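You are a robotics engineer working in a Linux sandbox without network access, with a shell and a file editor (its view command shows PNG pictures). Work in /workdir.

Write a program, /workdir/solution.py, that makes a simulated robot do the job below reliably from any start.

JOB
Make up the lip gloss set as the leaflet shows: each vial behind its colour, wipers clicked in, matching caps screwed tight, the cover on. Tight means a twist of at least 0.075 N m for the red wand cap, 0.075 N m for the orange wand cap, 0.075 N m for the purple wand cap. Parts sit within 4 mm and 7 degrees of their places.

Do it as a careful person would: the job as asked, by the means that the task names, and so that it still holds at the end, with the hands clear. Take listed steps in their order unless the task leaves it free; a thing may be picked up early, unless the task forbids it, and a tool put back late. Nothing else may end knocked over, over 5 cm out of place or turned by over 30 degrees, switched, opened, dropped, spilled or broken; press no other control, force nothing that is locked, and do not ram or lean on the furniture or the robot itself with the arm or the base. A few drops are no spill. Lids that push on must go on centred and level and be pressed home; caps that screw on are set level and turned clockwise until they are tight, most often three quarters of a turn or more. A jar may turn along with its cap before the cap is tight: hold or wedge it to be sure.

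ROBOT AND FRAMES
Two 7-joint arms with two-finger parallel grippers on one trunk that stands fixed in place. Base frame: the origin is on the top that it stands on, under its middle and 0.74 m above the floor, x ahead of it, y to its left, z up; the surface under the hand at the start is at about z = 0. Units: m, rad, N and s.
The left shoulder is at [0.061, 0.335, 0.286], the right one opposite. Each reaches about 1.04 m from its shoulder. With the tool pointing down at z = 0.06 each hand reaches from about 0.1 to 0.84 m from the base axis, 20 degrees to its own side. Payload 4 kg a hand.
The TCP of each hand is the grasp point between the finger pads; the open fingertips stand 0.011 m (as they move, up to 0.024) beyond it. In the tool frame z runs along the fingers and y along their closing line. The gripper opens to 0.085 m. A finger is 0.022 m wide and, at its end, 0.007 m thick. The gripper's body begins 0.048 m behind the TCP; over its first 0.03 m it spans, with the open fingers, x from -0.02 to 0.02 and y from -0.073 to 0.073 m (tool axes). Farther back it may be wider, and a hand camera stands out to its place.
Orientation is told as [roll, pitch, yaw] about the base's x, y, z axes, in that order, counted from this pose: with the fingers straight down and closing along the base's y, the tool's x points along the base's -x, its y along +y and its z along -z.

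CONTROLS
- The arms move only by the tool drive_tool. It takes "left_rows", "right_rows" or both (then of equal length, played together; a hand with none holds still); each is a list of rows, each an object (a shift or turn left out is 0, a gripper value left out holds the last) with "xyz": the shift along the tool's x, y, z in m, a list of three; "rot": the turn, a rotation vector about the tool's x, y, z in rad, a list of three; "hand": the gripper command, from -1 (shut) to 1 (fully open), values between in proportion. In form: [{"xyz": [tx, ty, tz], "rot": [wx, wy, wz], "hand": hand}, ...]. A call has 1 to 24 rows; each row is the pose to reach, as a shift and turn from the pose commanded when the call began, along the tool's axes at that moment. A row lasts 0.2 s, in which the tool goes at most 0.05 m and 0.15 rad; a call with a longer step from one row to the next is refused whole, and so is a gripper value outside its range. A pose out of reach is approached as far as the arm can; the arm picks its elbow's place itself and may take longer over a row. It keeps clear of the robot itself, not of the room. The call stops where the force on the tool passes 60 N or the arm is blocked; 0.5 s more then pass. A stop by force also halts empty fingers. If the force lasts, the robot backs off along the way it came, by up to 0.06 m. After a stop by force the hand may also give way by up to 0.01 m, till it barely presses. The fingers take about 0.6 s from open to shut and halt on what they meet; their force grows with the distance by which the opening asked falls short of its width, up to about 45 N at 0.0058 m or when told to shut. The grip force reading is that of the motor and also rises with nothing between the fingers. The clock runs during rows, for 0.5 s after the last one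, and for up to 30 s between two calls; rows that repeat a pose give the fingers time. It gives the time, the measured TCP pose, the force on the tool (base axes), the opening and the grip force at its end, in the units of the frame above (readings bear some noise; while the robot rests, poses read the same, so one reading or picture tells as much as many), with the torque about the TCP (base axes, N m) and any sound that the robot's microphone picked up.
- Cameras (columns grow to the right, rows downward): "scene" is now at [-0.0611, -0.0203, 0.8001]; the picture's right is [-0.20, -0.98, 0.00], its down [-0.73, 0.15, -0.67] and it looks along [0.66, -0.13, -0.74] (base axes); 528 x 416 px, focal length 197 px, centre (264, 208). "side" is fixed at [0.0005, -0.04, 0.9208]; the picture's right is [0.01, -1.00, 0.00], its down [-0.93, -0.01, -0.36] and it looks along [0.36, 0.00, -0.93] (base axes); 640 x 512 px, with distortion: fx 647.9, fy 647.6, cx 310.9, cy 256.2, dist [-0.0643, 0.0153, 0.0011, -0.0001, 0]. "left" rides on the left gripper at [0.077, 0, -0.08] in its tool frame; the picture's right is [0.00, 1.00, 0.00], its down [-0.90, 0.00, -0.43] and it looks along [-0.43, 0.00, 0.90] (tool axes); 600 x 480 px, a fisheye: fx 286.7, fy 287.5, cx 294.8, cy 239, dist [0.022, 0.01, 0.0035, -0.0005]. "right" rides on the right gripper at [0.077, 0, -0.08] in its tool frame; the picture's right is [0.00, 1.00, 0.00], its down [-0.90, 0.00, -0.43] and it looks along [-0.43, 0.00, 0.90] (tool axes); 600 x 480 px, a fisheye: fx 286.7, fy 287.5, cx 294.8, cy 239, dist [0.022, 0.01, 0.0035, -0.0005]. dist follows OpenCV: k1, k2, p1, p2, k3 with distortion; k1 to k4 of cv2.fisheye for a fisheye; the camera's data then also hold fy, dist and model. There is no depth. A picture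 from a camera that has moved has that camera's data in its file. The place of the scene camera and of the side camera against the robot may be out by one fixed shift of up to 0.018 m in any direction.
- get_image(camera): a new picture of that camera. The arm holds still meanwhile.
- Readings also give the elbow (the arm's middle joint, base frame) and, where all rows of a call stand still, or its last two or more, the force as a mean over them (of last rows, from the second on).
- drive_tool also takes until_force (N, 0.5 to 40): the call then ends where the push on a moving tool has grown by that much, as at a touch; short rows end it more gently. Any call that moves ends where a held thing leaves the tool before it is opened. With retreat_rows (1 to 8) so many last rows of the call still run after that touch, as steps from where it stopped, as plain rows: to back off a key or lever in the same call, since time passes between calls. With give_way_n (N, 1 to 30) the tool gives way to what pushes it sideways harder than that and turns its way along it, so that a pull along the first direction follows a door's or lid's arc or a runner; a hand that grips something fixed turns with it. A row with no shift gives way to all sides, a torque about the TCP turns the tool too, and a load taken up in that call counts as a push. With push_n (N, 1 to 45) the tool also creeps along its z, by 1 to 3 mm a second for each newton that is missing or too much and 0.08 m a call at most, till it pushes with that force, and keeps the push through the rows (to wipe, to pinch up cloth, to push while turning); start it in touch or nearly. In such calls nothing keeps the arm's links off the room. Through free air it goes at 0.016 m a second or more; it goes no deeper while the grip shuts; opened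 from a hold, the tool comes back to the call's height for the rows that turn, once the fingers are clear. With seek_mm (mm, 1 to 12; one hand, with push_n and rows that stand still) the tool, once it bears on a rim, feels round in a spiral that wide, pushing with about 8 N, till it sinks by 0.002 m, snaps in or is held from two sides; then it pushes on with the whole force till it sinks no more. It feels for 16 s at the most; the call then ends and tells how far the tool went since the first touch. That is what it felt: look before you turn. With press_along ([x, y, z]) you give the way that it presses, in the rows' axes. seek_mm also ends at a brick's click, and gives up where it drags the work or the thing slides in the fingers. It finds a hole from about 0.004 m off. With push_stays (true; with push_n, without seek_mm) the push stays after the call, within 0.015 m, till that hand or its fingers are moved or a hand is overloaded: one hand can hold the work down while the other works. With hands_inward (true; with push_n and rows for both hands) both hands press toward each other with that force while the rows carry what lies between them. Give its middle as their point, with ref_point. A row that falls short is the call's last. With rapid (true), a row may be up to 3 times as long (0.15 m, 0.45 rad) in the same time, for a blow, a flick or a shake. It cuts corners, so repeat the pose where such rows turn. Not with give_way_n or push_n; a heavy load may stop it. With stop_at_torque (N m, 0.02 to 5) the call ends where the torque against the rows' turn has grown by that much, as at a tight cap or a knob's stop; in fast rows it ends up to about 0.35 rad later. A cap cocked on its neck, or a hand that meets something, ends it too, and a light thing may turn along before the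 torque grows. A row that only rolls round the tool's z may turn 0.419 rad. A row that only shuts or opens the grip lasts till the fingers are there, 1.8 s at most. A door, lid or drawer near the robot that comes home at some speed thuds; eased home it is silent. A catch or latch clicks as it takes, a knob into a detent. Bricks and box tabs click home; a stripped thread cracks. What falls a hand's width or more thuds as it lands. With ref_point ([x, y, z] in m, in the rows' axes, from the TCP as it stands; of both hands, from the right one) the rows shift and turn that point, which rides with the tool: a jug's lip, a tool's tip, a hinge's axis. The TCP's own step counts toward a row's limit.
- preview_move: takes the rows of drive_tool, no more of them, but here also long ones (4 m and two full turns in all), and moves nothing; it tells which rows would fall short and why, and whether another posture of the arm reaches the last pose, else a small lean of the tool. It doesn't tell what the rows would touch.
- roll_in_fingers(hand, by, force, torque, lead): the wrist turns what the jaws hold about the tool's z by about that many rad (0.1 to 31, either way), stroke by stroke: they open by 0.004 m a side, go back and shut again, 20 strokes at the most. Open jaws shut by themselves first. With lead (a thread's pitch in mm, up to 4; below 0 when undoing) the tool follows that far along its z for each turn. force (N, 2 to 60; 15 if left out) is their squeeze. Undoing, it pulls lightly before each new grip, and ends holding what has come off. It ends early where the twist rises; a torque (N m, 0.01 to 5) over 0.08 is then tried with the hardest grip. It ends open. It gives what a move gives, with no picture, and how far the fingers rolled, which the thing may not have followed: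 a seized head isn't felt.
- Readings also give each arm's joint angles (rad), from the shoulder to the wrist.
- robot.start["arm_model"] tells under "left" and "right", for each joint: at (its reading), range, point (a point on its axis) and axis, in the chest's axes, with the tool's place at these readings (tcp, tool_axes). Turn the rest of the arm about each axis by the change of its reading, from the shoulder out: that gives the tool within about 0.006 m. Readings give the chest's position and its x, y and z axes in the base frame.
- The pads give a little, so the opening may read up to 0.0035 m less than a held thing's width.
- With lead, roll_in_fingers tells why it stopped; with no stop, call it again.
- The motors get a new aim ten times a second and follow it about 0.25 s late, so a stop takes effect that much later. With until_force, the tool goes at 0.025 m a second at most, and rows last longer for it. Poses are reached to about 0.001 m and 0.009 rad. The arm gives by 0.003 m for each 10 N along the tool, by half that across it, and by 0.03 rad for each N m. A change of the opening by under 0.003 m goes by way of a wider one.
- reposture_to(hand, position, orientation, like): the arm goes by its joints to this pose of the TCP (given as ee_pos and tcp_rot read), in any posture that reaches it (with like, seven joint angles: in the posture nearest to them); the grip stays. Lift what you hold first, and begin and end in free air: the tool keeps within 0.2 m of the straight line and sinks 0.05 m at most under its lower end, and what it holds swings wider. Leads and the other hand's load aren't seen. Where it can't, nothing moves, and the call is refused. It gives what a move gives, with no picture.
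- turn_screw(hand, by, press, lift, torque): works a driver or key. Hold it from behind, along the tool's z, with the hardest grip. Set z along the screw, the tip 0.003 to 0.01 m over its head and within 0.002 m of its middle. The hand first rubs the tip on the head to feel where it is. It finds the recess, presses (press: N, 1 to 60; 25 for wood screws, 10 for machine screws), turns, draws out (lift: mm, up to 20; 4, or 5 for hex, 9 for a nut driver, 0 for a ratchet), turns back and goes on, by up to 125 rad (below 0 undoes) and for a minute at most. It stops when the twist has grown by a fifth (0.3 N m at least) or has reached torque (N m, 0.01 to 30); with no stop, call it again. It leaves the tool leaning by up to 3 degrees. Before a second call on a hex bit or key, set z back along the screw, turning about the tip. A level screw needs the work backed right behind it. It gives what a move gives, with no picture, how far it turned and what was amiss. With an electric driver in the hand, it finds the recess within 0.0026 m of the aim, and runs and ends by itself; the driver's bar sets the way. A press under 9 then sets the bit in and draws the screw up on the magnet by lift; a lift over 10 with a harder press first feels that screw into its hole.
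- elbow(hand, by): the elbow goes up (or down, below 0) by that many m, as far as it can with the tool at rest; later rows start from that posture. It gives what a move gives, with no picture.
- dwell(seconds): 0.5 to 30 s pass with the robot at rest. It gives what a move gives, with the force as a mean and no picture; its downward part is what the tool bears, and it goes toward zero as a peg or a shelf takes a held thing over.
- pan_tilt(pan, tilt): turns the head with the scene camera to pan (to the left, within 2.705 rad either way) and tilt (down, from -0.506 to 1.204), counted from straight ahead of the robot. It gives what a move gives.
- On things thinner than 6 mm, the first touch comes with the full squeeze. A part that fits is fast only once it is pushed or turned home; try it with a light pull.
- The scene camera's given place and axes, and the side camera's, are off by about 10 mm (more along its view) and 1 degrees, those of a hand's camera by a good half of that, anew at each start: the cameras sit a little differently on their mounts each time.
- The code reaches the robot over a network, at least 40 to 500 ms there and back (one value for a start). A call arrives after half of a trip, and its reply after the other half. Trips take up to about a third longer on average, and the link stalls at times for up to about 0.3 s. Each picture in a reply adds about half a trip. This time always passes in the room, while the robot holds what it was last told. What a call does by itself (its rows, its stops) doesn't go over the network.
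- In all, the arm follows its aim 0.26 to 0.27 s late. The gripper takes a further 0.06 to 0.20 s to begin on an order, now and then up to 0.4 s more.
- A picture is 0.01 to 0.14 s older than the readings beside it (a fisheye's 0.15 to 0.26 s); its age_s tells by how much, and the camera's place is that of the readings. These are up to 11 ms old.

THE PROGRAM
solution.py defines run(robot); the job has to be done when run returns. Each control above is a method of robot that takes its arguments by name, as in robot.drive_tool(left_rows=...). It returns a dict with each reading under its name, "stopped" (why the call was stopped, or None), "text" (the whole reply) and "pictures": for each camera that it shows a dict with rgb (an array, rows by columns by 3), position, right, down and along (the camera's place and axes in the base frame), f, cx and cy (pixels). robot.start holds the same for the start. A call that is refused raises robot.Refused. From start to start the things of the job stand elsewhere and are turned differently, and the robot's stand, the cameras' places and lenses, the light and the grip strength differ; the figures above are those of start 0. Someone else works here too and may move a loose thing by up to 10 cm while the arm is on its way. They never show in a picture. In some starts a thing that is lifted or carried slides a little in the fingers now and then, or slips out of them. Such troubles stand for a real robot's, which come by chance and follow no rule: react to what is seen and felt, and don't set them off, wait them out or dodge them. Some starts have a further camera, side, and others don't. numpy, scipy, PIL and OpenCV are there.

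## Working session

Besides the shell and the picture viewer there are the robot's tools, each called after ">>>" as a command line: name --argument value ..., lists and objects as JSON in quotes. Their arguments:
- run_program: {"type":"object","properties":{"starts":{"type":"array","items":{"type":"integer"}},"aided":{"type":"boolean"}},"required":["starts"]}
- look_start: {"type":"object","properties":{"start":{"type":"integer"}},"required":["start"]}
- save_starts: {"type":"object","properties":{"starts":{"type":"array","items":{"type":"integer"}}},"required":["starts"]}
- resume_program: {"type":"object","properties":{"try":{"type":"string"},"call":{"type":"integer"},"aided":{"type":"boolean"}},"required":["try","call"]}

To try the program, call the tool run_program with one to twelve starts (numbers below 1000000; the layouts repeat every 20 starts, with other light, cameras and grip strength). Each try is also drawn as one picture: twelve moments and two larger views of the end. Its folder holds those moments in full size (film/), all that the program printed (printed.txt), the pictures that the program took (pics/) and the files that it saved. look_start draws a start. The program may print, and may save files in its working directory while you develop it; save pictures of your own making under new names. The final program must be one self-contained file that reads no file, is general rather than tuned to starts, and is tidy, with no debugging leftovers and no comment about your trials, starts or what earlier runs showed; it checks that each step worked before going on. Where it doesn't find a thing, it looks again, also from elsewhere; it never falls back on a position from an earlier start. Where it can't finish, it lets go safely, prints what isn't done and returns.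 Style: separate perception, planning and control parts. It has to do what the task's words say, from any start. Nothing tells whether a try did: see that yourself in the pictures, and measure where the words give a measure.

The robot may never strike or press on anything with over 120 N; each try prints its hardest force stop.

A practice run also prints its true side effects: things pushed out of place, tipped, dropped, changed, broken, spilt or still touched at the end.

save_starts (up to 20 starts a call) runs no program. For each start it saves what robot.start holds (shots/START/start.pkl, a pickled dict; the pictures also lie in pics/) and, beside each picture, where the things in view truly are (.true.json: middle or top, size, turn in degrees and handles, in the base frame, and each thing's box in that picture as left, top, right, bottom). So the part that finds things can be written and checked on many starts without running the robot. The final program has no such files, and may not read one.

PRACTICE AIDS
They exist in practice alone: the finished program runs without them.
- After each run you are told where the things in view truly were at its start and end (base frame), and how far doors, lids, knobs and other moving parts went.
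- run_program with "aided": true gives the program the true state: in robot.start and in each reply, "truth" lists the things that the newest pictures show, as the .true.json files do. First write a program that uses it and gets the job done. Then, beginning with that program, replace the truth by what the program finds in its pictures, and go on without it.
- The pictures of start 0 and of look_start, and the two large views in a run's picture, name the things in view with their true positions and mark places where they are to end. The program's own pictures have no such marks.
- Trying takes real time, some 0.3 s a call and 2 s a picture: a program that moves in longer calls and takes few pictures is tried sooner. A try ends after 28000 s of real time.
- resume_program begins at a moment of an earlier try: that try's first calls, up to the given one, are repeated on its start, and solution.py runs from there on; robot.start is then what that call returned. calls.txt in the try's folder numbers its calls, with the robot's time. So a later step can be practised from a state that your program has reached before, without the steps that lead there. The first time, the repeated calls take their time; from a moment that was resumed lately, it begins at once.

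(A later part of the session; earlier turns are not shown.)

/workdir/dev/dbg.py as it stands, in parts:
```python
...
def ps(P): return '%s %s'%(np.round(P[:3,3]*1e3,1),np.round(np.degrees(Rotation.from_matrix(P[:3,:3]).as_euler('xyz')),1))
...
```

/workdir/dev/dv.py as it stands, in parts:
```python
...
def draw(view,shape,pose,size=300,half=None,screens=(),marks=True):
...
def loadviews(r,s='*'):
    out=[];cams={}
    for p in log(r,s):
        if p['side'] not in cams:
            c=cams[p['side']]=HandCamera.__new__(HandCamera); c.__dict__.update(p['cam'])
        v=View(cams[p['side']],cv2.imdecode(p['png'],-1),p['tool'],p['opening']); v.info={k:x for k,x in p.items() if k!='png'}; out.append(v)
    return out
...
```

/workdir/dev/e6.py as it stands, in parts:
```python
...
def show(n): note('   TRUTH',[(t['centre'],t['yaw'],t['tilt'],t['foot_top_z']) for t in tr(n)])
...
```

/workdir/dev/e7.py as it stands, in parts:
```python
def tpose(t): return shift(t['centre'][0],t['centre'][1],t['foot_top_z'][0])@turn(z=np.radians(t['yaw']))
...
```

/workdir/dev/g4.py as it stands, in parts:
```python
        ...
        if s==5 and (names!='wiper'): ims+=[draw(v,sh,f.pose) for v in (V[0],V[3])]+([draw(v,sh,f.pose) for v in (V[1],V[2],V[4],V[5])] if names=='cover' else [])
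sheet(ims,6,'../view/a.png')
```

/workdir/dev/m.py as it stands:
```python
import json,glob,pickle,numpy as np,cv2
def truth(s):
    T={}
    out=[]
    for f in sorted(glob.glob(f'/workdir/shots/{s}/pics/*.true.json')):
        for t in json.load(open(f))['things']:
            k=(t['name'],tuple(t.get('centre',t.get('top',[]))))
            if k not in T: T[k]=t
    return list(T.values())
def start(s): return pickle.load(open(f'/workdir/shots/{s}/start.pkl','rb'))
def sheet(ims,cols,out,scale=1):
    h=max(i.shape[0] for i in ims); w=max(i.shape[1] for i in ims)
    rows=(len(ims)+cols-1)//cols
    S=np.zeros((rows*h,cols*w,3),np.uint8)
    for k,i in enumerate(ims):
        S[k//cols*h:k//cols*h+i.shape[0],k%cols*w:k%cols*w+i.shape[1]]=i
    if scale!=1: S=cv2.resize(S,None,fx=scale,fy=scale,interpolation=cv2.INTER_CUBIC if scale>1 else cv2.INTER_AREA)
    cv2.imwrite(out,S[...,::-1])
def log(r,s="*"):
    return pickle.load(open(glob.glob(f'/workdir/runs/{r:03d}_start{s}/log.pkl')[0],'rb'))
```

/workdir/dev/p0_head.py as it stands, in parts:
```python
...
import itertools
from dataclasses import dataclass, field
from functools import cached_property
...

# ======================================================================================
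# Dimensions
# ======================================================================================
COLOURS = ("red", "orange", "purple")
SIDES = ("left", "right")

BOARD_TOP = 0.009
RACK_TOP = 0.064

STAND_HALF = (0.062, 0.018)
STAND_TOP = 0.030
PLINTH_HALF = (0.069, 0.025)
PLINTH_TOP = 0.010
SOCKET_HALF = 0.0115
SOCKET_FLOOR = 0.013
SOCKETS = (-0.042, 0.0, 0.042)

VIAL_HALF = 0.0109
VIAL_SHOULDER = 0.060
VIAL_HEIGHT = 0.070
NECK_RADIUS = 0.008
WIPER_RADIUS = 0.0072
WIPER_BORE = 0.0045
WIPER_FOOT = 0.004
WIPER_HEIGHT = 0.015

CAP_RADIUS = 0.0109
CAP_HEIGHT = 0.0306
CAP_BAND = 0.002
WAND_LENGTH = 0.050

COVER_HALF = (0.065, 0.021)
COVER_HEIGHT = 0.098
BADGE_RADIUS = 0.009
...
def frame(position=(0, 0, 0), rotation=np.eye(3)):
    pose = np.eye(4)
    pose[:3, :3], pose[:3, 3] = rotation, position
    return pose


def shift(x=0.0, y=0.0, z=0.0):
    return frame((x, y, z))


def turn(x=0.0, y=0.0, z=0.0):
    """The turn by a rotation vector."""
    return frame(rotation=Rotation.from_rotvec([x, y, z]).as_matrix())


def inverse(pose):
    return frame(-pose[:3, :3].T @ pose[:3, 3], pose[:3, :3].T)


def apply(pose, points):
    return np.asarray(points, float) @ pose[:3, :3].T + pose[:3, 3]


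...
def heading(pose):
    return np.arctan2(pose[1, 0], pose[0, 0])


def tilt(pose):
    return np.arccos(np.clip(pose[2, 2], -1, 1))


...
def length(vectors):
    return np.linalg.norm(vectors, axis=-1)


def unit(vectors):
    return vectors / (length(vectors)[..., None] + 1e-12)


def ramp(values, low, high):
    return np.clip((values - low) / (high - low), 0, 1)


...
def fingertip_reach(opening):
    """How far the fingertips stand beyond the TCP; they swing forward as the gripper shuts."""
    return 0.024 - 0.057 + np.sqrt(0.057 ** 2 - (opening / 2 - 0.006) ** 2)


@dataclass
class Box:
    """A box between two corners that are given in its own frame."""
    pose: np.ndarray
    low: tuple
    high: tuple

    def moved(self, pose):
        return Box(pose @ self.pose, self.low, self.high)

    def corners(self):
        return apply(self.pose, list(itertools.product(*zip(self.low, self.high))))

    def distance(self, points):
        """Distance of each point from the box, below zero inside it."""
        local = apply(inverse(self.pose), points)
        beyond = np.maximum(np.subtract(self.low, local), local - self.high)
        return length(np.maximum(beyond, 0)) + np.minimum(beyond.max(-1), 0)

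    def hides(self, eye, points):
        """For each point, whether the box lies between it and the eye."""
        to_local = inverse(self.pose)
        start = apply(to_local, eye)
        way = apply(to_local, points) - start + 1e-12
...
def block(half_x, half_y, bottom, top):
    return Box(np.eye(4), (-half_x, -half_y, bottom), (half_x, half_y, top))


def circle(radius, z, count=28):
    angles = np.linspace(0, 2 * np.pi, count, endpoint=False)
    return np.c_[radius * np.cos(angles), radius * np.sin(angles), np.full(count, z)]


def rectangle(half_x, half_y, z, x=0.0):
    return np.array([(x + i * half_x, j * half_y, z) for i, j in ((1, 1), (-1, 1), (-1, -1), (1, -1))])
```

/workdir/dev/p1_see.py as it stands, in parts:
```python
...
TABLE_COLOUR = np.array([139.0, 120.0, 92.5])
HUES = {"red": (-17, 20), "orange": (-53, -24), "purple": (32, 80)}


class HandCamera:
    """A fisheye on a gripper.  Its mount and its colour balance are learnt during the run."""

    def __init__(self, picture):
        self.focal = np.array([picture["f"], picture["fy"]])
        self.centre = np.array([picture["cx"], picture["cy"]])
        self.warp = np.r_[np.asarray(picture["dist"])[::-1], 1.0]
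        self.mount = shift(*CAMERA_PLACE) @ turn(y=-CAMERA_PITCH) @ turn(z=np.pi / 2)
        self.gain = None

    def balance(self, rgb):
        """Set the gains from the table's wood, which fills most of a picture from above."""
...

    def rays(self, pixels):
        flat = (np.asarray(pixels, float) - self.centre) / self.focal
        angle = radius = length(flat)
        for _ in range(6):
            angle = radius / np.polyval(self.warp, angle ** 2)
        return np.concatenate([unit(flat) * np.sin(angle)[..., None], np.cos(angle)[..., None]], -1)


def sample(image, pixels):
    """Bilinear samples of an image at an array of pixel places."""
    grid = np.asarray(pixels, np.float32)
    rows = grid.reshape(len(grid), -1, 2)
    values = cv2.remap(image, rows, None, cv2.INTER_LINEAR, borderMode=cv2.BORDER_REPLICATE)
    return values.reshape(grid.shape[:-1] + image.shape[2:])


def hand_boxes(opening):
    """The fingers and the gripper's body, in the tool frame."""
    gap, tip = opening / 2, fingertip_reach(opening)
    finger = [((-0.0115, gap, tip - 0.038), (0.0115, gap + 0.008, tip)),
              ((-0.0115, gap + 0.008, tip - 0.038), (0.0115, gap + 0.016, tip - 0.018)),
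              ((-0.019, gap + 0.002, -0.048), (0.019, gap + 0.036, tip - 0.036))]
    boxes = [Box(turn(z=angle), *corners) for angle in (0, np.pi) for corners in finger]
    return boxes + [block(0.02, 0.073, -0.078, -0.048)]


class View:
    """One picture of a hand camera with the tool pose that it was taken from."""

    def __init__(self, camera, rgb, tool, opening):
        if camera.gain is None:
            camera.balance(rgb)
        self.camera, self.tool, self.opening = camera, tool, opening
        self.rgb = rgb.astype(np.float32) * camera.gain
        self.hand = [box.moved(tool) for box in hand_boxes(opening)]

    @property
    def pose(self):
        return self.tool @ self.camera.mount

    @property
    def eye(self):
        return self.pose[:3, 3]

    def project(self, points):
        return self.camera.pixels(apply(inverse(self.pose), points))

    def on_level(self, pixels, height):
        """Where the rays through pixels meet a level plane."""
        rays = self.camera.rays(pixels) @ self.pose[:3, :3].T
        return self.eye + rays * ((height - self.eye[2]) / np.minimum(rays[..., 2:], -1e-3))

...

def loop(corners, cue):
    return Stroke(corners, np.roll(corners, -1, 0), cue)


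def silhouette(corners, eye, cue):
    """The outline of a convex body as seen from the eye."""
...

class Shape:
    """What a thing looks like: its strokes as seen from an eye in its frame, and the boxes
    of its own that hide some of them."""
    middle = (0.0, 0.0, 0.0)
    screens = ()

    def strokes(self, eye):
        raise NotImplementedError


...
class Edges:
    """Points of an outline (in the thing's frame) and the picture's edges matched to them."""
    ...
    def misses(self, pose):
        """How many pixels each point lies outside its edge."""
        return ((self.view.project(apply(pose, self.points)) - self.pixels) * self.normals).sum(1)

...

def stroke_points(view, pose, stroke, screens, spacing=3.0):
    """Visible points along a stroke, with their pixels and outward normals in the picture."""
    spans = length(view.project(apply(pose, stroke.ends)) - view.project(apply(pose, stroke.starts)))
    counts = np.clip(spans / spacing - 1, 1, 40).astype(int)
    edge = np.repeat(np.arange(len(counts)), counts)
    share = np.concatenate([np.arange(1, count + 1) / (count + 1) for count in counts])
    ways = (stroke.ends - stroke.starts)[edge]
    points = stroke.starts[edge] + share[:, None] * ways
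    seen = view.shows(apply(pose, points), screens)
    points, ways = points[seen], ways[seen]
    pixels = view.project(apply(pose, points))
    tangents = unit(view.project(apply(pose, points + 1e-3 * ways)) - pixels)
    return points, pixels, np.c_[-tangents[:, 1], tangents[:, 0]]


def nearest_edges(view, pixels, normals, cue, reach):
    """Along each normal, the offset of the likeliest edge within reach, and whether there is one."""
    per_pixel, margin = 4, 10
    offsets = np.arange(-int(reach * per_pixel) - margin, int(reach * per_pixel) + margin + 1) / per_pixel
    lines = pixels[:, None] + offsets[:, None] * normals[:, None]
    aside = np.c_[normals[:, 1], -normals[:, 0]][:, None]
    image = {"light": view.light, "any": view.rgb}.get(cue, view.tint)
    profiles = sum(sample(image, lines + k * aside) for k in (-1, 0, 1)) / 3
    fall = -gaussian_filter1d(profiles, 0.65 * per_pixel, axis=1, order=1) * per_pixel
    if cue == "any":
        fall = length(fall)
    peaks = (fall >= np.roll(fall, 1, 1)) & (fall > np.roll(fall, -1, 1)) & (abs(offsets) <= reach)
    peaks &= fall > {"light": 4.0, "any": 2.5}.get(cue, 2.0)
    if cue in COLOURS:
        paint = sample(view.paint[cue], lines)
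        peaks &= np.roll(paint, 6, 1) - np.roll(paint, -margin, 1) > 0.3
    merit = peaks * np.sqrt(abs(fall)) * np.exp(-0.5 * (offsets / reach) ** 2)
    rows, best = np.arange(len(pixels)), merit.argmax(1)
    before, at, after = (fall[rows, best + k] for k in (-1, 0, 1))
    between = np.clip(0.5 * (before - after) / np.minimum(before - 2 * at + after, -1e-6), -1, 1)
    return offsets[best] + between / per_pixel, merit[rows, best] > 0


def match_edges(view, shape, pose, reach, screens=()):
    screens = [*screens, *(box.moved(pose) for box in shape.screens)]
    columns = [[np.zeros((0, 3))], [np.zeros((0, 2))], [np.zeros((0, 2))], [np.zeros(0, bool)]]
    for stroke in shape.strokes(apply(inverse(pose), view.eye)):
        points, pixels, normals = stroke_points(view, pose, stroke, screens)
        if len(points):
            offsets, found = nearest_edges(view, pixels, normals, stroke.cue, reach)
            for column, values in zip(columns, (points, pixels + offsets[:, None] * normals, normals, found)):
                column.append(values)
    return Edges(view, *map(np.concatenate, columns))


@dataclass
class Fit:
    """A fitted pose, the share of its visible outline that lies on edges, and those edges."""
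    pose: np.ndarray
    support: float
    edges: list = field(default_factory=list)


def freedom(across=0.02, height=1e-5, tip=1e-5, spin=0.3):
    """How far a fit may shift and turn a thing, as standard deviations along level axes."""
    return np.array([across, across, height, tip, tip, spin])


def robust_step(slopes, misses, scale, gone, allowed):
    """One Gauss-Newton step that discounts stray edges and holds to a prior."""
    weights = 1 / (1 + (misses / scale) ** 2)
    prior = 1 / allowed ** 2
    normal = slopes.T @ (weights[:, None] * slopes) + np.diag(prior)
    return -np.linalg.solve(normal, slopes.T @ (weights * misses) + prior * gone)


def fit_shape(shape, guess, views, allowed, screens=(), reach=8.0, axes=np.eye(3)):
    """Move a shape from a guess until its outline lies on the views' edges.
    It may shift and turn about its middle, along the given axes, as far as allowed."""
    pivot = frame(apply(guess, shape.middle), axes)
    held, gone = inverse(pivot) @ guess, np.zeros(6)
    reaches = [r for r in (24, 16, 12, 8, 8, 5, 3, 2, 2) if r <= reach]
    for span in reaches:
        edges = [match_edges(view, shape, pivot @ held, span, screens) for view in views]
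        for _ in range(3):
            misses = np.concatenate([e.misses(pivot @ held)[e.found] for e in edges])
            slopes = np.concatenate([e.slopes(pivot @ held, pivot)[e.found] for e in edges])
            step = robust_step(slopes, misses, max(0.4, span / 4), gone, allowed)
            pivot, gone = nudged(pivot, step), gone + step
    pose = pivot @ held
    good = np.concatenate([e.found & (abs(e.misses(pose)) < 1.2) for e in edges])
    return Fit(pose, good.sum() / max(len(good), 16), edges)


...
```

View /workdir/view/a.png

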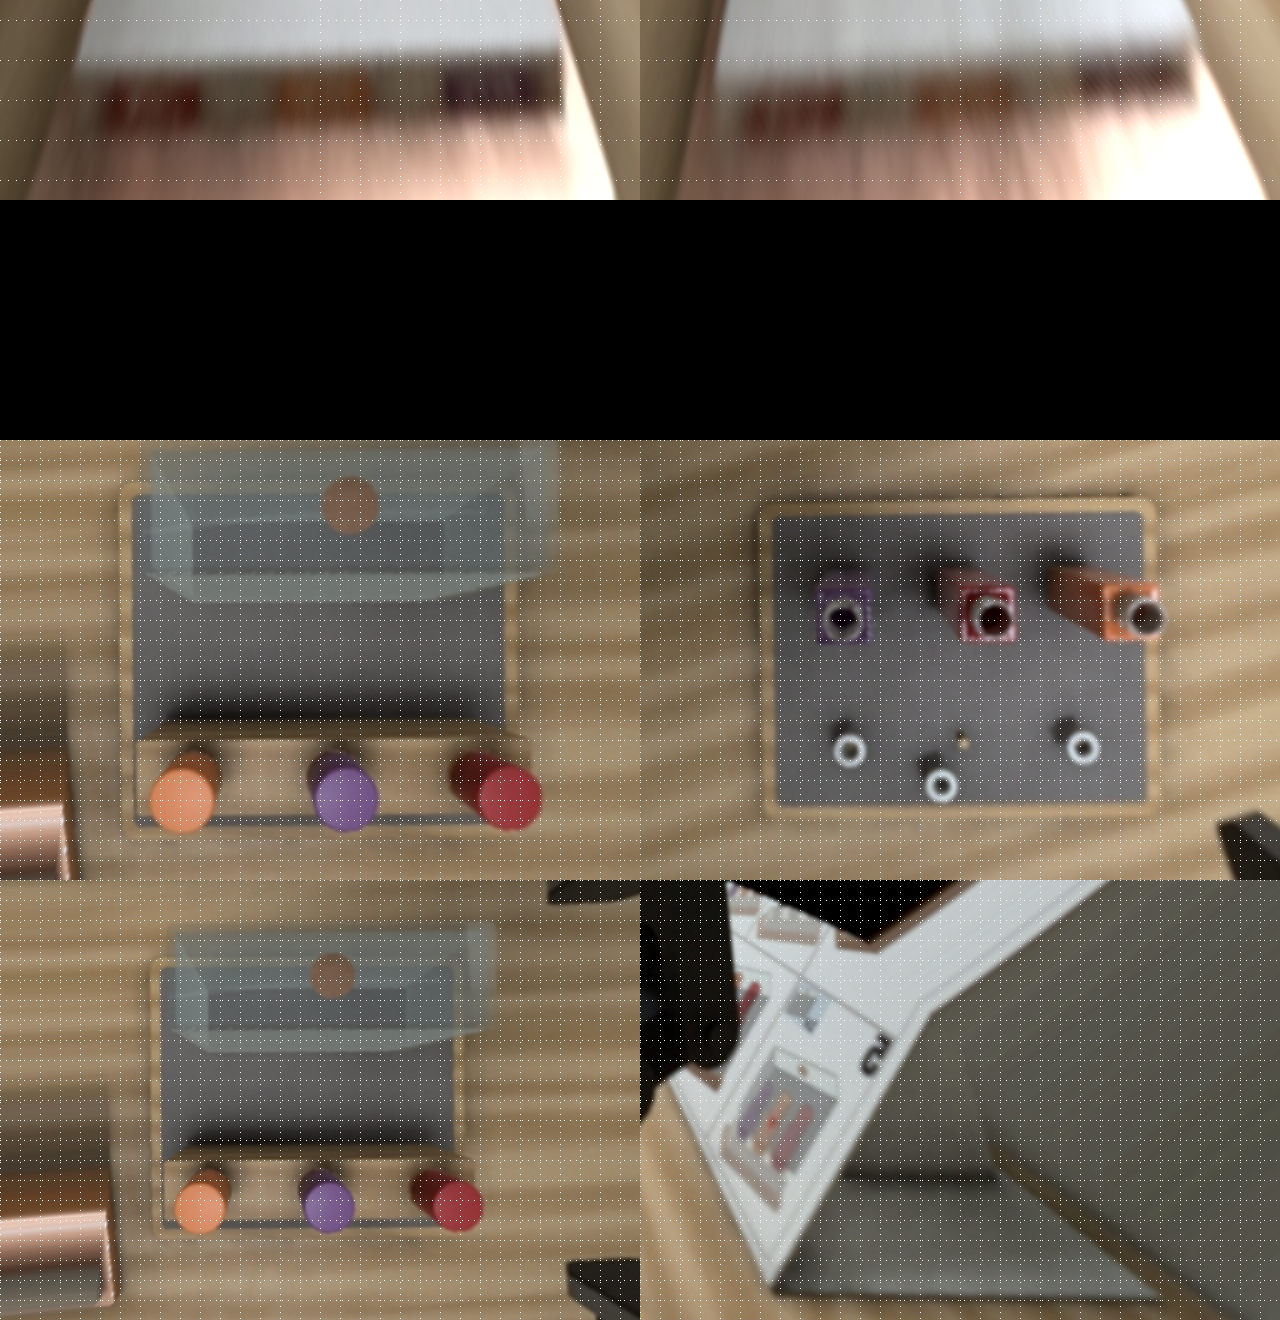

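```bash
cd /workdir/dev; mkdir -p old; cp p?_*.py old/; python3 - <<'E'
import re
s=open('p0_head.py').read()
s=s.replace('''BOARD_TOP = 0.009
RACK_TOP = 0.064
''','''BOARD_TOP = 0.009
BOARD_RIM = 0.007
VIAL_FELT_HALF = (0.093, 0.073)
WAND_FELT_HALF = (0.093, 0.083)
RACK_CORNERS = ((-0.078, -0.060, 0.0), (0.078, -0.030, 0.064))

LEAFLET_HALF = 0.21
LEAFLET_HEIGHT = 0.305
LEAFLET_LEAN = np.radians(30)
LEAFLET_DEPTH = 0.193
''')
s=s.replace('PLINTH_TOP = 0.010','PLINTH_TOP = 0.012')
s=s.replace('SOCKETS = (-0.042, 0.0, 0.042)\n','SOCKETS = (-0.042, 0.0, 0.042)\nLABEL_LEVEL = 0.020\n')
s=s.replace('''WIPER_FOOT = 0.004
WIPER_HEIGHT = 0.015
''','''WIPER_BODY = 0.0056
WIPER_FOOT = 0.004
WIPER_FLANGE = 0.0122
WIPER_HEIGHT = 0.015
WIPER_SEAT = 0.058
''')
s=s.replace('WAND_LENGTH = 0.050\n','CAP_RESTING = 0.0656\nCAP_SEAT = 0.0604\nWAND_RADIUS = 0.0019\nWAND_LENGTH = 0.050\n')
s=s.replace('''    def corners(self):
''','''    def grown(self, margin):
        return Box(self.pose, np.subtract(self.low, margin), np.add(self.high, margin))

    def corners(self):
''')
s=s.rstrip('\n')+'''


def cylinder(radius, bottom, top):
    return np.r_[circle(radius, bottom), circle(radius, top)]


def lattice(*axes):
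    return np.array(list(itertools.product(*axes)), float)


def spins(count):
    """Evenly spaced turns about the z axis."""
    return [turn(z=2 * np.pi * k / count) for k in range(count)]


def finger_boxes(opening):
    """The fingers and the gripper's palm, in the tool frame."""
    gap, tip = opening / 2, fingertip_reach(opening)
    finger = [((-0.011, gap, tip - 0.038), (0.011, gap + 0.008, tip)),
              ((-0.011, gap + 0.008, tip - 0.038), (0.011, gap + 0.016, tip - 0.018)),
              ((-0.019, gap + 0.002, -0.048), (0.019, gap + 0.036, tip - 0.036))]
    boxes = [Box(spin, *corners) for spin in spins(2) for corners in finger]
    return boxes + [block(0.02, 0.073, -0.078, -0.048)]


'''
open('p0_head.py','w').write(s)

s=open('p1_see.py').read()
a=s.index('def hand_boxes'); b=s.index('    @property\n    def pose(self):')
s=s[:a]+'''class Viewpoint:
    """A hand camera at a tool pose, with the hand and its load in front of it."""

    def __init__(self, camera, tool, opening, load=()):
        self.camera, self.tool, self.opening = camera, tool, opening
        self.hand = [box.grown(0.0005).moved(tool) for box in finger_boxes(opening)]
        self.load = [box.moved(tool) for box in load]

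'''+s[b:]
a=s.index('    def on_level'); b=s.index('# ======================================================================================\n# Perception: outlines')
s=s[:a]+'''    def rays(self, pixels):
        return self.camera.rays(pixels) @ self.pose[:3, :3].T

    def shows(self, points, screens=()):
        """For each point, whether it is in the picture and behind neither the hand nor a screen."""
        pixels = self.project(points)
        rows, columns = self.camera.size
        seen = ((pixels > 4) & (pixels < (columns - 5, 0.88 * rows))).all(-1)
        seen &= length((pixels - self.camera.centre) / self.camera.focal) < 1.1
        for box in (*self.hand, *self.load, *screens):
            seen &= ~box.hides(self.eye, points)
        return seen


class View(Viewpoint):
    """A picture with the viewpoint that it was taken from."""

    def __init__(self, camera, rgb, tool, opening, load=()):
        super().__init__(camera, tool, opening, load)
        if camera.gain is None:
            camera.balance(rgb)
        self.rgb = rgb.astype(np.float32) * camera.gain
        self.images = {cue: self.rgb @ np.float32(weights) for cue, weights in CUES.items()}
        self.images.update(dict.fromkeys(COLOURS, self.images["tint"]), any=self.rgb)

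    @cached_property
    def paint(self):
        """For white and for each gloss colour, how much each pixel looks like it (0 to 1)."""
        smooth = cv2.GaussianBlur(self.rgb, (0, 0), 0.7)
        logs = np.log(smooth + 3)
        red, blue = logs[..., 0] - logs[..., 1], logs[..., 2] - logs[..., 1]
        hue = np.degrees(np.arctan2(blue, red))
        vivid = ramp(red + 0.48 * blue, 0.08, 0.17) * ramp(logs.max(-1), np.log(28), np.log(40))
        paint = {colour: vivid * ramp(hue, low - 4, low) * ramp(hue, high + 4, high)
                 for colour, (low, high) in HUES.items()}
        around = cv2.medianBlur(np.uint8(np.minimum(smooth[..., 2], 255)), 51)
        paint["white"] = ramp(red - blue, 0.25, 0.15) * ramp(smooth[..., 2] / (around + 10.0), 1.1, 1.3)
        return {name: np.float32(share) for name, share in paint.items()}


'''+s[b:]
s=s.replace('''HUES = {"red": (-17, 20), "orange": (-53, -24), "purple": (32, 80)}
''','''HUES = {"red": (-17, 20), "orange": (-53, -24), "purple": (32, 80)}
CUES = {"light": (0.1, 0.5, 0.4),     # brightness, with white well above wood and copper
        "grey": (-1.33, 0.0, 2.0),    # zero on wood in any light, above it on paper and felt
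        "tint": (1.18, -2.0, 0.82)}   # zero on wood and on greys, above it on the gloss colours
''')
s=s.replace('''        self.warp = np.r_''','''        self.size = picture["rgb"].shape[:2]
        self.warp = np.r_''')
a=s.index('@dataclass\nclass Stroke'); b=s.index('def loop(')
s=s[:a]+'''@dataclass
class Stroke:
    """Directed edges in a thing's frame.  The cue names the image that is stronger on their
    left as seen; "any" stands for a change of colour of either sign."""
    starts: np.ndarray
    ends: np.ndarray
    cue: str

    def spread(self, counts):
        """So many points on each edge, with their directions."""
        counts = np.clip(counts, 1, 40).astype(int)
        edge = np.repeat(np.arange(len(counts)), counts)
        share = np.concatenate([np.arange(1, count + 1) / (count + 1) for count in counts])
        ways = (self.ends - self.starts)[edge]
        return self.starts[edge] + share[:, None] * ways, ways

    def surrounds(self, eye, points):
        """For each point, whether the eye sees it inside this convex loop."""
        return ((points - eye) @ np.cross(self.ends - eye, self.starts - eye).T > 0).all(1)


'''+s[b:]
a=s.index('class Shape:'); b=s.index('@dataclass\nclass Edges')
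s=s[:a]+'''@dataclass
class Shape:
    """What a thing looks like: strokes on its top, and the joint silhouette of convex bodies,
    each given as its corners and its cue."""
    middle: tuple
    marks: tuple = ()
    bodies: tuple = ()

    def outline(self, eye, spacing=0.0105):
        """Points at an angular spacing, their directions and the cue, for each stroke in sight."""
        rims = [silhouette(corners, eye, cue) for corners, cue in self.bodies]
        marks = self.marks if unit(eye - self.middle)[2] > 0.4 else ()
        for k, stroke in enumerate((*rims, *marks)):
            angles = length(unit(stroke.ends - eye) - unit(stroke.starts - eye))
            points, ways = stroke.spread(angles / spacing - 1)
            free = np.ones(len(points), bool)
            for rim in rims:
                if k < len(rims) and rim is not stroke:
                    free &= ~rim.surrounds(eye, points)
            yield points[free], ways[free], stroke.cue


'''+s[b:]
a=s.index('def stroke_points'); b=s.index('def nearest_edges')
s=s[:a]+s[b:]
s=s.replace('''    image = {"light": view.light, "any": view.rgb}.get(cue, view.tint)
    profiles = sum(sample(image, lines''','''    profiles = sum(sample(view.images[cue], lines''')
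a=s.index('def match_edges'); b=s.index('def freedom')
s=s[:a]+'''def match_edges(view, shape, pose, reach, screens=()):
    columns = [[np.zeros((0, 3))], [np.zeros((0, 2))], [np.zeros((0, 2))], [np.zeros(0, bool)]]
    for points, ways, cue in shape.outline(apply(inverse(pose), view.eye)):
        seen = view.shows(apply(pose, points), screens)
        if seen.any():
            points, ways = points[seen], ways[seen]
            pixels = view.project(apply(pose, points))
            tangents = unit(view.project(apply(pose, points + 1e-3 * ways)) - pixels)
            normals = np.c_[-tangents[:, 1], tangents[:, 0]]
            offsets, found = nearest_edges(view, pixels, normals, cue, reach)
            for column, values in zip(columns, (points, pixels + offsets[:, None] * normals, normals, found)):
                column.append(values)
    return Edges(view, *map(np.concatenate, columns))


@dataclass
class Fit:
    """A fitted pose with the edges that each view offered."""
    pose: np.ndarray
    edges: list

    @cached_property
    def hits(self):
        """For each view, which of its outline points lie on an edge."""
        limits = [max(1.2, 0.0005 * e.view.camera.focal[0] / length(e.view.eye - self.pose[:3, 3]))
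                  for e in self.edges]
        return [e.found & (abs(e.misses(self.pose)) < limit) for e, limit in zip(self.edges, limits)]

    @property
    def support(self):
        """The share of the visible outline that lies on edges."""
        hits = np.concatenate(self.hits)
        return hits.sum() / max(len(hits), 16)

    @property
    def witnesses(self):
        """How many views bear the pose out."""
        return sum(hits.sum() >= max(8, 0.4 * len(hits)) for hits in self.hits)


'''+s[b:]
s=s.replace('''    pose = pivot @ held
    good = np.concatenate([e.found & (abs(e.misses(pose)) < 1.2) for e in edges])
    return Fit(pose, good.sum() / max(len(good), 16), edges)
''','''    return Fit(pivot @ held, edges)
''')
open('p1_see.py','w').write(s)
E
cat > p2_find.py <<'E'
# ======================================================================================
# Perception: the things and how to find them
# ======================================================================================

@dataclass
class Model:
    """One sort of thing.  Painted things are found by their blobs, in any of their attitudes;
    the others by the marks on their top, at one of their levels."""
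    kind: str
    standing: Shape
    boxes: list
    symmetry: int
    allowed: np.ndarray
    bare: Shape = None
    paint: str = None
    core: np.ndarray = None
    tilts: tuple = ()
    levels: tuple = (0.0,)
    headings: tuple = tuple(np.radians(np.arange(0, 180, 4)))
    least_support: float = 0.5

    def shape(self, pose):
        """Upright, a thing's lower parts are hidden or in shadow; otherwise it shows in full."""
        return self.bare if self.bare and tilt(pose) > 0.3 else self.standing


def vial_model(colour):
    body = np.r_[block(VIAL_HALF, VIAL_HALF - 0.0006, 0, VIAL_SHOULDER).corners(),
                 block(VIAL_HALF - 0.0006, VIAL_HALF, 0, VIAL_SHOULDER).corners()]
    neck = cylinder(NECK_RADIUS, VIAL_SHOULDER, VIAL_HEIGHT)
    shape = Shape((0, 0, VIAL_SHOULDER / 2), bodies=((body, colour), (neck, "any")))
    boxes = [block(VIAL_HALF, VIAL_HALF, 0, VIAL_SHOULDER), block(NECK_RADIUS, NECK_RADIUS, 0, VIAL_HEIGHT)]
    core = lattice((-0.009, 0, 0.009), (-0.009, 0, 0.009), (0.003, 0.03, 0.057))
    return Model("vial", shape, boxes, 4, freedom(height=0.01, tip=0.02), shape, colour, core, (0, 45, 90))


def wiper_model():
    bore = loop(circle(WIPER_BORE, WIPER_HEIGHT, 20)[::-1], "light")
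    middle = (0, 0, WIPER_FLANGE)
    ring = Shape(middle, (loop(circle(WIPER_RADIUS, WIPER_HEIGHT), "light"), bore))
    body = np.r_[circle(WIPER_FOOT, 0), cylinder(WIPER_BODY, WIPER_FLANGE / 2, WIPER_FLANGE)]
    bare = Shape(middle, (bore,), ((cylinder(WIPER_RADIUS, WIPER_FLANGE, WIPER_HEIGHT), "any"), (body, "any")))
    return Model("wiper", ring, [block(WIPER_RADIUS, WIPER_RADIUS, 0, WIPER_HEIGHT)], 12,
                 freedom(height=0.01, tip=0.03, spin=1e-5), bare, "white", None, (0, 40, 79, 180),
                 least_support=0.6)


def cap_model(colour):
    middle, body = (0, 0, CAP_HEIGHT / 2), (cylinder(CAP_RADIUS, CAP_BAND, CAP_HEIGHT), colour)
    bare = Shape(middle, bodies=(body, (cylinder(WAND_RADIUS, -WAND_LENGTH, 0), "any")))
    boxes = [block(CAP_RADIUS, CAP_RADIUS, 0, CAP_HEIGHT), block(0.0025, 0.0025, -WAND_LENGTH, 0)]
    return Model("cap", Shape(middle, bodies=(body,)), boxes, 12, freedom(height=0.01, tip=0.05, spin=1e-5),
                 bare, colour, cylinder(0.009, 0.004, 0.029)[::4], (0, 45, 90))


def cover_model():
    top = rectangle(*COVER_HALF, COVER_HEIGHT)
    shape = Shape((0, 0, COVER_HEIGHT), (loop(top, "any"), loop(circle(BADGE_RADIUS, COVER_HEIGHT), "any")),
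                  ((np.r_[rectangle(*COVER_HALF, 0), top], "any"),))
    return Model("cover", shape, [block(*COVER_HALF, 0, COVER_HEIGHT)], 2, freedom(height=0.01, tip=0.02), shape,
                 levels=(0.001, BOARD_TOP + 0.001), least_support=0.4)


def stand_model():
    sockets = [loop(rectangle(SOCKET_HALF, SOCKET_HALF, STAND_TOP, x)[::-1], "light") for x in SOCKETS]
    shape = Shape((0, 0, STAND_TOP), (loop(rectangle(*STAND_HALF, STAND_TOP), "light"), *sockets))
    return Model("stand", shape, [block(*STAND_HALF, 0, STAND_TOP), block(*PLINTH_HALF, 0, PLINTH_TOP)], 2, freedom())


def board_model(felt_half, *fittings):
    shape = Shape((0, 0, BOARD_TOP), (loop(rectangle(*felt_half, BOARD_TOP), "grey"),))
    boxes = [block(*np.add(felt_half, BOARD_RIM), 0, BOARD_TOP), *fittings]
    return Model("board", shape, boxes, 2, freedom(), least_support=0.35)


def leaflet_model():
    """The leaflet's frame lies in the middle of its foot, with x pointing away from its reader."""
    lean = turn(y=LEAFLET_LEAN)
    edge = apply(lean, [(0, y * LEAFLET_HALF, z * LEAFLET_HEIGHT / 3) for y, z in ((1, 1), (1, 0), (-1, 0), (-1, 1))])
    boxes = [Box(lean, (0, -LEAFLET_HALF, 0), (0.02, LEAFLET_HALF, LEAFLET_HEIGHT)),
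             Box(np.eye(4), (0.07, -LEAFLET_HALF, 0), (LEAFLET_DEPTH, LEAFLET_HALF, 0.11))]
    return Model("leaflet", Shape((0, 0, 0), (Stroke(edge[:-1], edge[1:], "grey"),)), boxes, 1, freedom(),
                 headings=tuple(np.radians(np.arange(-15, 16))), least_support=0.2)


def refine(model, guess, views, screens=(), reach=8.0):
    """Fit a thing at rest, from a guess at its pose."""
    allowed = model.allowed if tilt(guess) < 0.3 else freedom(height=0.01, tip=0.2)
    fit = fit_shape(model.shape(guess), guess, views, allowed, screens, reach)
    if model.shape(fit.pose) is not model.shape(guess):
        fit = fit_shape(model.shape(fit.pose), fit.pose, views, allowed, screens, 3)
    return fit


def believable(model, fit):
    return fit.support >= model.least_support and fit.witnesses >= min(2, len(fit.edges))


def blob_rays(view, paint):
    """Rays to the middles of those blobs of a paint that have the size of a part."""
    _, _, stats, middles = cv2.connectedComponentsWithStats(np.uint8(view.paint[paint] > 0.5))
    widths, areas = stats[:, 2:4].max(1), stats[:, 4]
    return view.rays(middles[(areas > 25) & (widths < (50 if paint == "white" else 200))])


def blob_places(views, paint, screens):
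    """Points over the table where the rays to blobs meet, those that most views agree on first."""
    points = []
    for (a, a_rays), (b, b_rays) in itertools.combinations([(v, blob_rays(v, paint)) for v in views], 2):
        for first, second in itertools.product(a_rays, b_rays):
            normal = np.cross(first, second)
            if length(normal) > 0.12:
                s, t, miss = np.linalg.solve(np.c_[first, -second, unit(normal)], b.eye - a.eye)
                if abs(miss) < 0.009 and 0.06 < min(s, t) and max(s, t) < 0.45:
                    points.append(a.eye + s * first + miss / 2 * unit(normal))
    points = np.reshape(points, (-1, 3))
    points = points[(points[:, 2] > -0.012) & (points[:, 2] < 0.13)]
    for box in screens:
        points = points[box.distance(points) > 0]
    places = []
    while len(points):
        near = length(points[:, None] - points) < 0.009
        members = near[near.sum(1).argmax()]
        places.append(np.median(points[members], 0))
        points = points[~members]
    return places


def paint_share(views, paint, points, screens):
    """How much of the points that the views show has the paint."""
    shares = [sample(view.paint[paint], view.project(points))[view.shows(points, screens)] for view in views]
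    return np.concatenate(shares).sum() / max(sum(map(len, shares)), 1)


def attitudes(model, degrees):
    """The ways in which a thing may be turned at a given tilt."""
    if degrees % 180:
        return [spin @ turn(y=np.radians(degrees)) for spin in spins(8 if model.core is None else 16)]
    return [spin @ turn(y=np.radians(degrees)) for spin in spins(16)[:4 if model.symmetry == 4 else 1]]


def blob_guesses(model, views, screens):
    """Batches of likely poses of a painted thing: first upright ones, then fallen ones."""
    places = blob_places(views, model.paint, screens)[:6]
    for tilts, place in itertools.product((model.tilts[:1], model.tilts[1:]), places):
        poses = [shift(*place) @ attitude @ shift(*np.negative(model.standing.middle))
                 for degrees in tilts for attitude in attitudes(model, degrees)]
        if model.core is not None:
            close = nearest_views(views, place, screens)
            shares = [paint_share(close, model.paint, apply(pose, model.core), screens) for pose in poses]
            poses = [poses[k] for k in np.argsort(shares)[::-1][:1 + len(poses) // 6]]
        yield poses


MAP_CELL = 0.002
MAP_GRID = np.stack(np.meshgrid(np.arange(-0.05, 0.72, MAP_CELL), np.arange(-0.62, 0.74, MAP_CELL), [0.0],
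                                indexing="ij"), -1)[:, :, 0]
DIRECTIONS = np.arange(16) * np.pi / 8


def edge_maps(views, cue, height, slack):
    """For each direction, a map of how well the views agree on such an edge at a given height."""
    totals = np.zeros((len(DIRECTIONS), *MAP_GRID.shape[:2]), np.float32)
    counts = np.zeros(MAP_GRID.shape[:2], np.float32)
    for view in views:
        middle = (view.eye[:2] - MAP_GRID[0, 0, :2]) / MAP_CELL
        radius = 1.2 * (view.eye[2] - height) / MAP_CELL
        window = tuple(slice(max(0, int(m - radius)), int(m + radius)) for m in middle)
        points = MAP_GRID[window] + (0, 0, height)
        seen = view.shows(points)
        image = np.atleast_3d(sample(cv2.GaussianBlur(view.images[cue], (0, 0), 0.8), view.project(points)))
        falls = -np.stack(np.gradient(image, axis=(0, 1)), -1)
        fall = np.take_along_axis(falls, length(falls).argmax(2)[..., None, None], 2)[:, :, 0]
        strength, angle = ramp(length(fall), 2.5, 8) * seen, np.arctan2(fall[..., 1], fall[..., 0])
        for total, direction in zip(totals, DIRECTIONS):
            agreement = np.cos(angle - np.float32(direction))
            edges = strength * ramp(abs(agreement) if cue == "any" else agreement, 0.85, 0.95)
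            total[window] += cv2.dilate(np.float32(edges), np.ones((2 * slack + 1, 2 * slack + 1)))
        counts[window] += seen
    return (totals + 0.02) / (counts + 0.1)


def mark_guesses(model, views, slack=1):
    """Likely poses of an upright thing: where the marks on its top best match the views' edges."""
    top, marks = model.standing.middle[2], model.standing.marks
    points, ways = map(np.concatenate, zip(*(m.spread(length(m.ends - m.starts) / 0.007) for m in marks)))
    points, ways = points[points[:, 2] == top], ways[points[:, 2] == top]
    rows, columns = MAP_GRID.shape[:2]
    border = int(length(points[:, :2]).max() / MAP_CELL) + 2
    found = []
    for level in model.levels:
        maps = np.pad(edge_maps(views, marks[0].cue, level + top, slack), ((0,), (border,), (border,)))
        for angle in model.headings:
            cells = np.round(apply(turn(z=angle), points)[:, :2] / MAP_CELL).astype(int) + border
            normals = np.round((np.arctan2(-ways[:, 0], ways[:, 1]) + angle) / DIRECTIONS[1]).astype(int)
            score = np.zeros((rows, columns), np.float32)
            for (row, column), normal in zip(cells, normals % len(DIRECTIONS)):
                score += maps[normal, row:row + rows, column:column + columns]
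            score = cv2.blur(score, (2 * slack + 1, 2 * slack + 1))
            place = MAP_GRID[np.unravel_index(score.argmax(), score.shape)]
            found.append((score.max(), shift(*place[:2], level) @ turn(z=angle)))
    guesses = []
    for _, pose in sorted(found, key=lambda item: -item[0]):
        if all(length(pose[:3, 3] - other[:3, 3]) > 0.008 for other in guesses):
            guesses.append(pose)
    return guesses[:3]


def nearest_views(views, point, screens=(), count=4):
    """The views that show a point best."""
    def cost(view):
        return length(view.eye - point) + 1.0 * ~view.shows([point])[0] + 0.2 * ~view.shows([point], screens)[0]
    return sorted(views, key=cost)[:count]


def search(model, views, screens=()):
    """The best fit of a thing anywhere in the views, or None."""
    batches = blob_guesses(model, views, screens) if model.paint else [mark_guesses(model, views)]
    best = None
    for guesses in batches:
        for guess in guesses:
            fit = refine(model, guess, nearest_views(views, apply(guess, model.standing.middle), screens), screens)
            if believable(model, fit) and (best is None or fit.support > best.support):
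                best = fit
        if best and best.support > 0.8:
            break
    return best


def read_labels(stand, views, screens=()):
    """The colours of the labels along a stand's front face, and how clearly they show."""
    facing = [view for view in views if unit(apply(inverse(stand), view.eye))[1] < -0.25]
    if not facing:
        return 0.0, COLOURS
    labels = [apply(stand, lattice(x + np.linspace(-0.008, 0.008, 5), [-STAND_HALF[1]],
                                   LABEL_LEVEL + np.array([-0.002, 0.002]))) for x in SOCKETS]
    shares = [{colour: paint_share(facing, colour, label, screens) for colour in COLOURS} for label in labels]
    return max((np.median([share[colour] for share, colour in zip(shares, order)]), order)
               for order in itertools.permutations(COLOURS))


E
sed -i 's/from dataclasses import dataclass, field/from dataclasses import dataclass/' p0_head.py
sed -i "s/c.__dict__.update(p\['cam'\])/c.size=(480,600); c.__dict__.update(p['cam'])/; s/p\['tool'\],p\['opening'\])/p['tool'],p['opening']); v.load=p.get('load',[])/" dv.py
cat > t1.py <<'E'
from dv import *
def models():
    M={'gloss stand':stand_model(),'gloss set leaflet':leaflet_model(),'vial board':board_model(VIAL_FELT_HALF),'wand board':board_model(WAND_FELT_HALF),'clear cover':cover_model()}
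    for c in COLOURS: M[c+' gloss vial']=vial_model(c); M[c+' wand cap']=cap_model(c)
    for k in range(3): M['white wiper %d'%k]=wiper_model()
    return M
def test(V,T):
    scr=[]
    for n,m in models().items():
        t0=time.time(); f=search(m,V,scr)
        if f is None: print('  ',n,'NOT FOUND %.1fs'%(time.time()-t0)); continue
        off={'vial':(0,0,.035),'cap':(0,0,-.0097),'wiper':(0,0,.0075),'cover':(0,0,.049),'stand':(0,0,.015),'leaflet':(.0965,0,.133),'board':(0,0,0)}[m.kind]
        c=apply(f.pose,off); t=min((t for t in T if n.startswith(t['name'])),key=lambda t:length(c-t['centre']))
        print('   %-18s'%n,'err',(c-t['centre'])*1e3,'yaw %.1f/%.0f tilt %.1f/%.0f sup %.2f wit %d %.1fs'%(np.degrees(heading(f.pose)),t['yaw'],np.degrees(tilt(f.pose)),t['tilt'],f.support,f.witnesses,time.time()-t0))
        if m.kind=='stand': print('     ',read_labels(f.pose,V),read_labels(f.pose@turn(z=np.pi),V))
        if m.kind not in('cover','board'): scr+=[b.grown(.012 if m.kind=='leaflet' else .001).moved(f.pose) for b in m.boxes]
if __name__=='__main__':
  for s in (7,9,0):
    V=loadviews(11,s); print(s)
    if sys.argv[1]=='a': V=[v for v in V[:26] if 'survey' in v.info['who']]
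    else: V=V[-12:]
    test(V,[t for v in V for t in v.info['truth']])
E
python3 t1.py a
```

```text
7
   gloss stand        err [-0.12 -0.74 -0.  ] yaw 0.3/0 tilt 0.0/0 sup 0.88 wit 4 2.1s
      (np.float32(0.6071432), ('red', 'orange', 'purple')) (np.float32(0.0), ('red', 'purple', 'orange'))
   gloss set leaflet  err [2.55 4.3  0.  ] yaw -0.1/-90 tilt 0.0/0 sup 0.74 wit 3 1.4s
   vial board         err [-0.01 -0.56 -9.  ] yaw 75.4/-105 tilt 0.0/0 sup 0.90 wit 4 1.8s
   wand board         err [  0.05   0.04 -32.  ] yaw 72.6/-107 tilt 0.0/0 sup 0.82 wit 4 1.7s
   clear cover        err [-185.97 -238.64    0.59] yaw 103.0/-107 tilt 1.3/0 sup 0.41 wit 2 1.9s
   red gloss vial     err [-0.26  0.06  0.21] yaw 76.2/-105 tilt 0.9/0 sup 0.81 wit 4 0.4s
   red wand cap       err [-0.34 -1.05 -0.48] yaw -0.1/-107 tilt 0.8/0 sup 0.59 wit 4 3.5s
   orange gloss vial  err [ 0.31  0.42 -0.34] yaw -0.8/89 tilt 0.5/0 sup 0.83 wit 4 0.5s
   orange wand cap    err [-0.23  0.57 -0.45] yaw -0.0/-107 tilt 0.7/0 sup 0.96 wit 4 0.3s
   purple gloss vial  err [-0.49  0.25 -1.23] yaw -0.2/177 tilt 0.8/0 sup 0.68 wit 4 5.5s
   purple wand cap    err [-0.08 -1.97  0.2 ] yaw -0.0/-58 tilt 2.9/2 sup 0.61 wit 4 5.8s
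   white wiper 0      err [ 0.33 -0.09 -0.32] yaw 0.0/119 tilt 0.2/0 sup 1.00 wit 4 1.8s
   white wiper 1      err [ 0.25 -0.19 -0.32] yaw 0.0/-105 tilt 0.2/0 sup 1.00 wit 4 1.8s
   white wiper 2      err [-0.39  0.34 -0.2 ] yaw 0.0/101 tilt 0.3/0 sup 1.00 wit 4 1.8s
9
   gloss stand        err [-0.39 -0.03  0.  ] yaw 0.8/-180 tilt 0.0/0 sup 0.77 wit 4 2.0s
      (np.float32(0.0), ('red', 'purple', 'orange')) (np.float32(0.97133106), ('purple', 'orange', 'red'))
   gloss set leaflet  err [ 3.7  -6.19 -0.  ] yaw 1.8/-90 tilt 0.0/0 sup 0.59 wit 3 1.9s
   vial board         err [ 224.96 -430.57   -9.  ] yaw -179.1/-108 tilt 0.0/0 sup 0.89 wit 4 2.2s
   wand board         err [ -0.92  -0.31 -32.  ] yaw 85.4/-95 tilt 0.0/0 sup 0.61 wit 3 2.3s
   clear cover NOT FOUND 2.4s
   red gloss vial     err [-1.99  0.07 -0.89] yaw -15.1/-108 tilt 0.4/0 sup 0.59 wit 3 4.8s
   red wand cap       err [-1.32  0.43 -1.42] yaw -0.1/-95 tilt 1.7/0 sup 0.51 wit 3 5.1s
   orange gloss vial  err [-1.03  0.32 -0.24] yaw 70.3/-108 tilt 0.3/0 sup 0.63 wit 2 5.7s
   orange wand cap    err [-0.08 -0.12  0.33] yaw -0.0/-95 tilt 1.5/0 sup 0.89 wit 4 0.3s
   purple gloss vial  err [-1.08  1.52 -2.78] yaw 71.8/-108 tilt 1.4/0 sup 0.51 wit 3 6.0s
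   purple wand cap    err [ 1.62  0.39 -0.53] yaw -0.1/-95 tilt 1.7/0 sup 0.50 wit 3 5.1s
   white wiper 0      err [ 0.05 -1.25 -0.2 ] yaw 75.9/-108 tilt 0.5/0 sup 0.76 wit 4 12.4s
   white wiper 1      err [ 0.19 -1.19 -0.38] yaw -0.0/-142 tilt 0.0/0 sup 0.75 wit 4 12.7s
   white wiper 2      err [-0.49 -0.11 -0.39] yaw 0.0/-108 tilt 0.2/0 sup 0.74 wit 4 15.9s
0
   gloss stand        err [0.   0.05 0.  ] yaw 142.9/143 tilt 0.0/0 sup 1.00 wit 4 1.6s
      (np.float32(0.5111353), ('purple', 'orange', 'red')) (np.float32(0.0), ('red', 'purple', 'orange'))
   gloss set leaflet  err [ 5.95  3.34 -0.  ] yaw 0.5/-90 tilt 0.0/0 sup 0.84 wit 4 1.5s
   vial board         err [ 0.48  0.66 -9.  ] yaw 94.0/-86 tilt 0.0/0 sup 0.87 wit 4 1.7s
   wand board         err [  0.03  -0.34 -32.  ] yaw 64.3/-116 tilt 0.0/0 sup 0.79 wit 4 1.7s
   clear cover NOT FOUND 1.9s
   red gloss vial     err [ 0.33  0.14 -0.4 ] yaw 4.3/-86 tilt 1.2/0 sup 0.82 wit 4 0.3s
   red wand cap       err [-0.04 -0.04 -0.5 ] yaw -0.0/-116 tilt 0.4/0 sup 0.71 wit 4 3.6s
   orange gloss vial  err [ 0.4   0.44 -0.77] yaw 4.6/-86 tilt 0.5/0 sup 0.90 wit 4 0.4s
   orange wand cap    err [0.07 0.04 0.87] yaw 0.0/-26 tilt 1.9/2 sup 0.99 wit 4 0.2s
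   purple gloss vial  err [ 0.4  -0.81 -1.95] yaw 3.6/-86 tilt 0.3/0 sup 0.70 wit 3 3.9s
   purple wand cap    err [ 0.   -0.95 -0.43] yaw 0.3/-116 tilt 0.9/0 sup 0.67 wit 4 3.9s
   white wiper 0      err [-0.21 -0.11 -0.3 ] yaw 0.0/-131 tilt 0.6/0 sup 1.00 wit 4 1.6s
   white wiper 1      err [ 0.4  -0.1  -0.66] yaw 0.0/153 tilt 0.2/0 sup 1.00 wit 4 1.6s
   white wiper 2      err [-0.39 -0.68 -0.31] yaw 0.0/-143 tilt 0.3/0 sup 1.00 wit 4 1.6s
```

```bash
cd /workdir/dev; grep -h "^calib" ../runs/011_*/trace.txt | cut -c1-250; python3 - <<'E'
from t1 import *
ims=[]
for s in (7,9,0):
    V=loadviews(11,s); V=[v for v in V[:26] if 'survey' in v.info['who']]; T={t['name']:t for v in V for t in v.info['truth']}
    st=tpose(T['gloss stand']); facing = [view for view in V if unit(apply(inverse(st), view.eye))[1] < -0.25]
    for x in SOCKETS:
        l=apply(st, lattice(x + np.linspace(-0.008, 0.008, 5), [-STAND_HALF[1]],LABEL_LEVEL + np.array([-0.002, 0.002])))
        print(s,x,[round(float(paint_share(facing,c,l,())),2) for c in COLOURS])
    print([(v.info['side'][0],[t['centre'][:2] for t in v.info['truth'] if 'stand' in t['name']]) for v in V[::3]])
    for side in SIDES: print(ps([v for v in V if v.info['side']==side][0].camera.mount))
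    M=edge_maps(V,'any',.107,1); m=np.uint8(np.clip(M.max(0),0,1)*255)[::-1,::-1]
    ims.append(np.dstack([m]*3)); c=tpose(T['clear cover'])
    ims.append(np.hstack([draw(v,cover_model().standing,c,340) for v in nearest_views(V,apply(c,[0,0,.098]))[:2]]))
sheet(ims,2,'../view/a.png')
E
```

```text
calib [431.   26.3  -0. ] [  0.    0.  142.9] [np.float64(1.0), np.float64(0.9398907103825137), np.float64(0.9770642201834863), np.float64(1.0), np.float64(0.995475113122172), np.float64(0.9295774647887324)]
calib [430.8  26.3   0. ] [  0.    0.  142.8] [np.float64(0.9295154185022027), np.float64(0.7849462365591398), np.float64(0.8114035087719298), np.float64(1.0), np.float64(1.0), np.float64(1.0)]
calib [257.1 109.6   0. ] [ 0.  -0.   0.4] [np.float64(1.0), np.float64(1.0), np.float64(1.0), np.float64(0.9893617021276596), np.float64(0.8608695652173913), np.float64(1.0)]
calib [257.1 109.6  -0. ] [ 0.  -0.   0.2] [np.float64(1.0), np.float64(0.7903225806451613), np.float64(0.9641255605381166), np.float64(1.0), np.float64(0.8711111111111111), np.float64(0.9414414414414415)]
calib [255.5   8.    0. ] [   0.    -0.  -179.5] [np.float64(1.0), np.float64(1.0), np.float64(0.9813953488372092), np.float64(0.9779005524861878), np.float64(0.8493150684931506), np.float64(1.0)]
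calib [255.4   8.1  -0. ] [  -0.   -0. -179.] [np.float64(0.9861751152073732), np.float64(0.6736842105263158), np.float64(0.4444444444444444), np.float64(0.9402173913043478), np.float64(0.8767123287671232), np.float64(0.9166666666666666)]
7 -0.042 [0.59, 0.3, 0.0]
7 0.0 [0.0, 0.98, 0.0]
7 0.042 [0.51, 0.02, 0.37]
[('r', [[0.257, 0.11]]), ('r', [[0.257, 0.11]]), ('l', [[0.257, 0.11]]), ('l', [[0.257, 0.11]])]
[ 80.06   0.05 -73.86] [-26.    0.   90.2]
[ 76.36   0.35 -69.19] [-25.7   0.4  90. ]
9 -0.042 [0.65, 0.14, 0.0]
9 0.0 [0.0, 1.0, 0.0]
9 0.042 [0.95, 0.03, 0.0]
[('r', [[0.256, 0.008]]), ('r', [[0.256, 0.008]]), ('l', [[0.256, 0.008]]), ('l', [[0.256, 0.008]])]
[ 83.43   0.4  -80.42] [-25.5   0.2  89.5]
[ 77.97   2.46 -87.02] [-25.3  -0.   89.8]
0 -0.042 [0.0, 0.0, 0.0]
0 0.0 [0.0, 1.0, 0.0]
0 0.042 [0.51, 0.0, 0.11]
[('r', [[0.431, 0.026]]), ('r', [[0.431, 0.026]]), ('l', [[0.431, 0.026]]), ('l', [[0.431, 0.026]])]
[ 74.01   1.84 -74.87] [-26.   -0.3  90. ]
[ 80.43  -2.2  -82.56] [-25.9   0.3  89.7]
```

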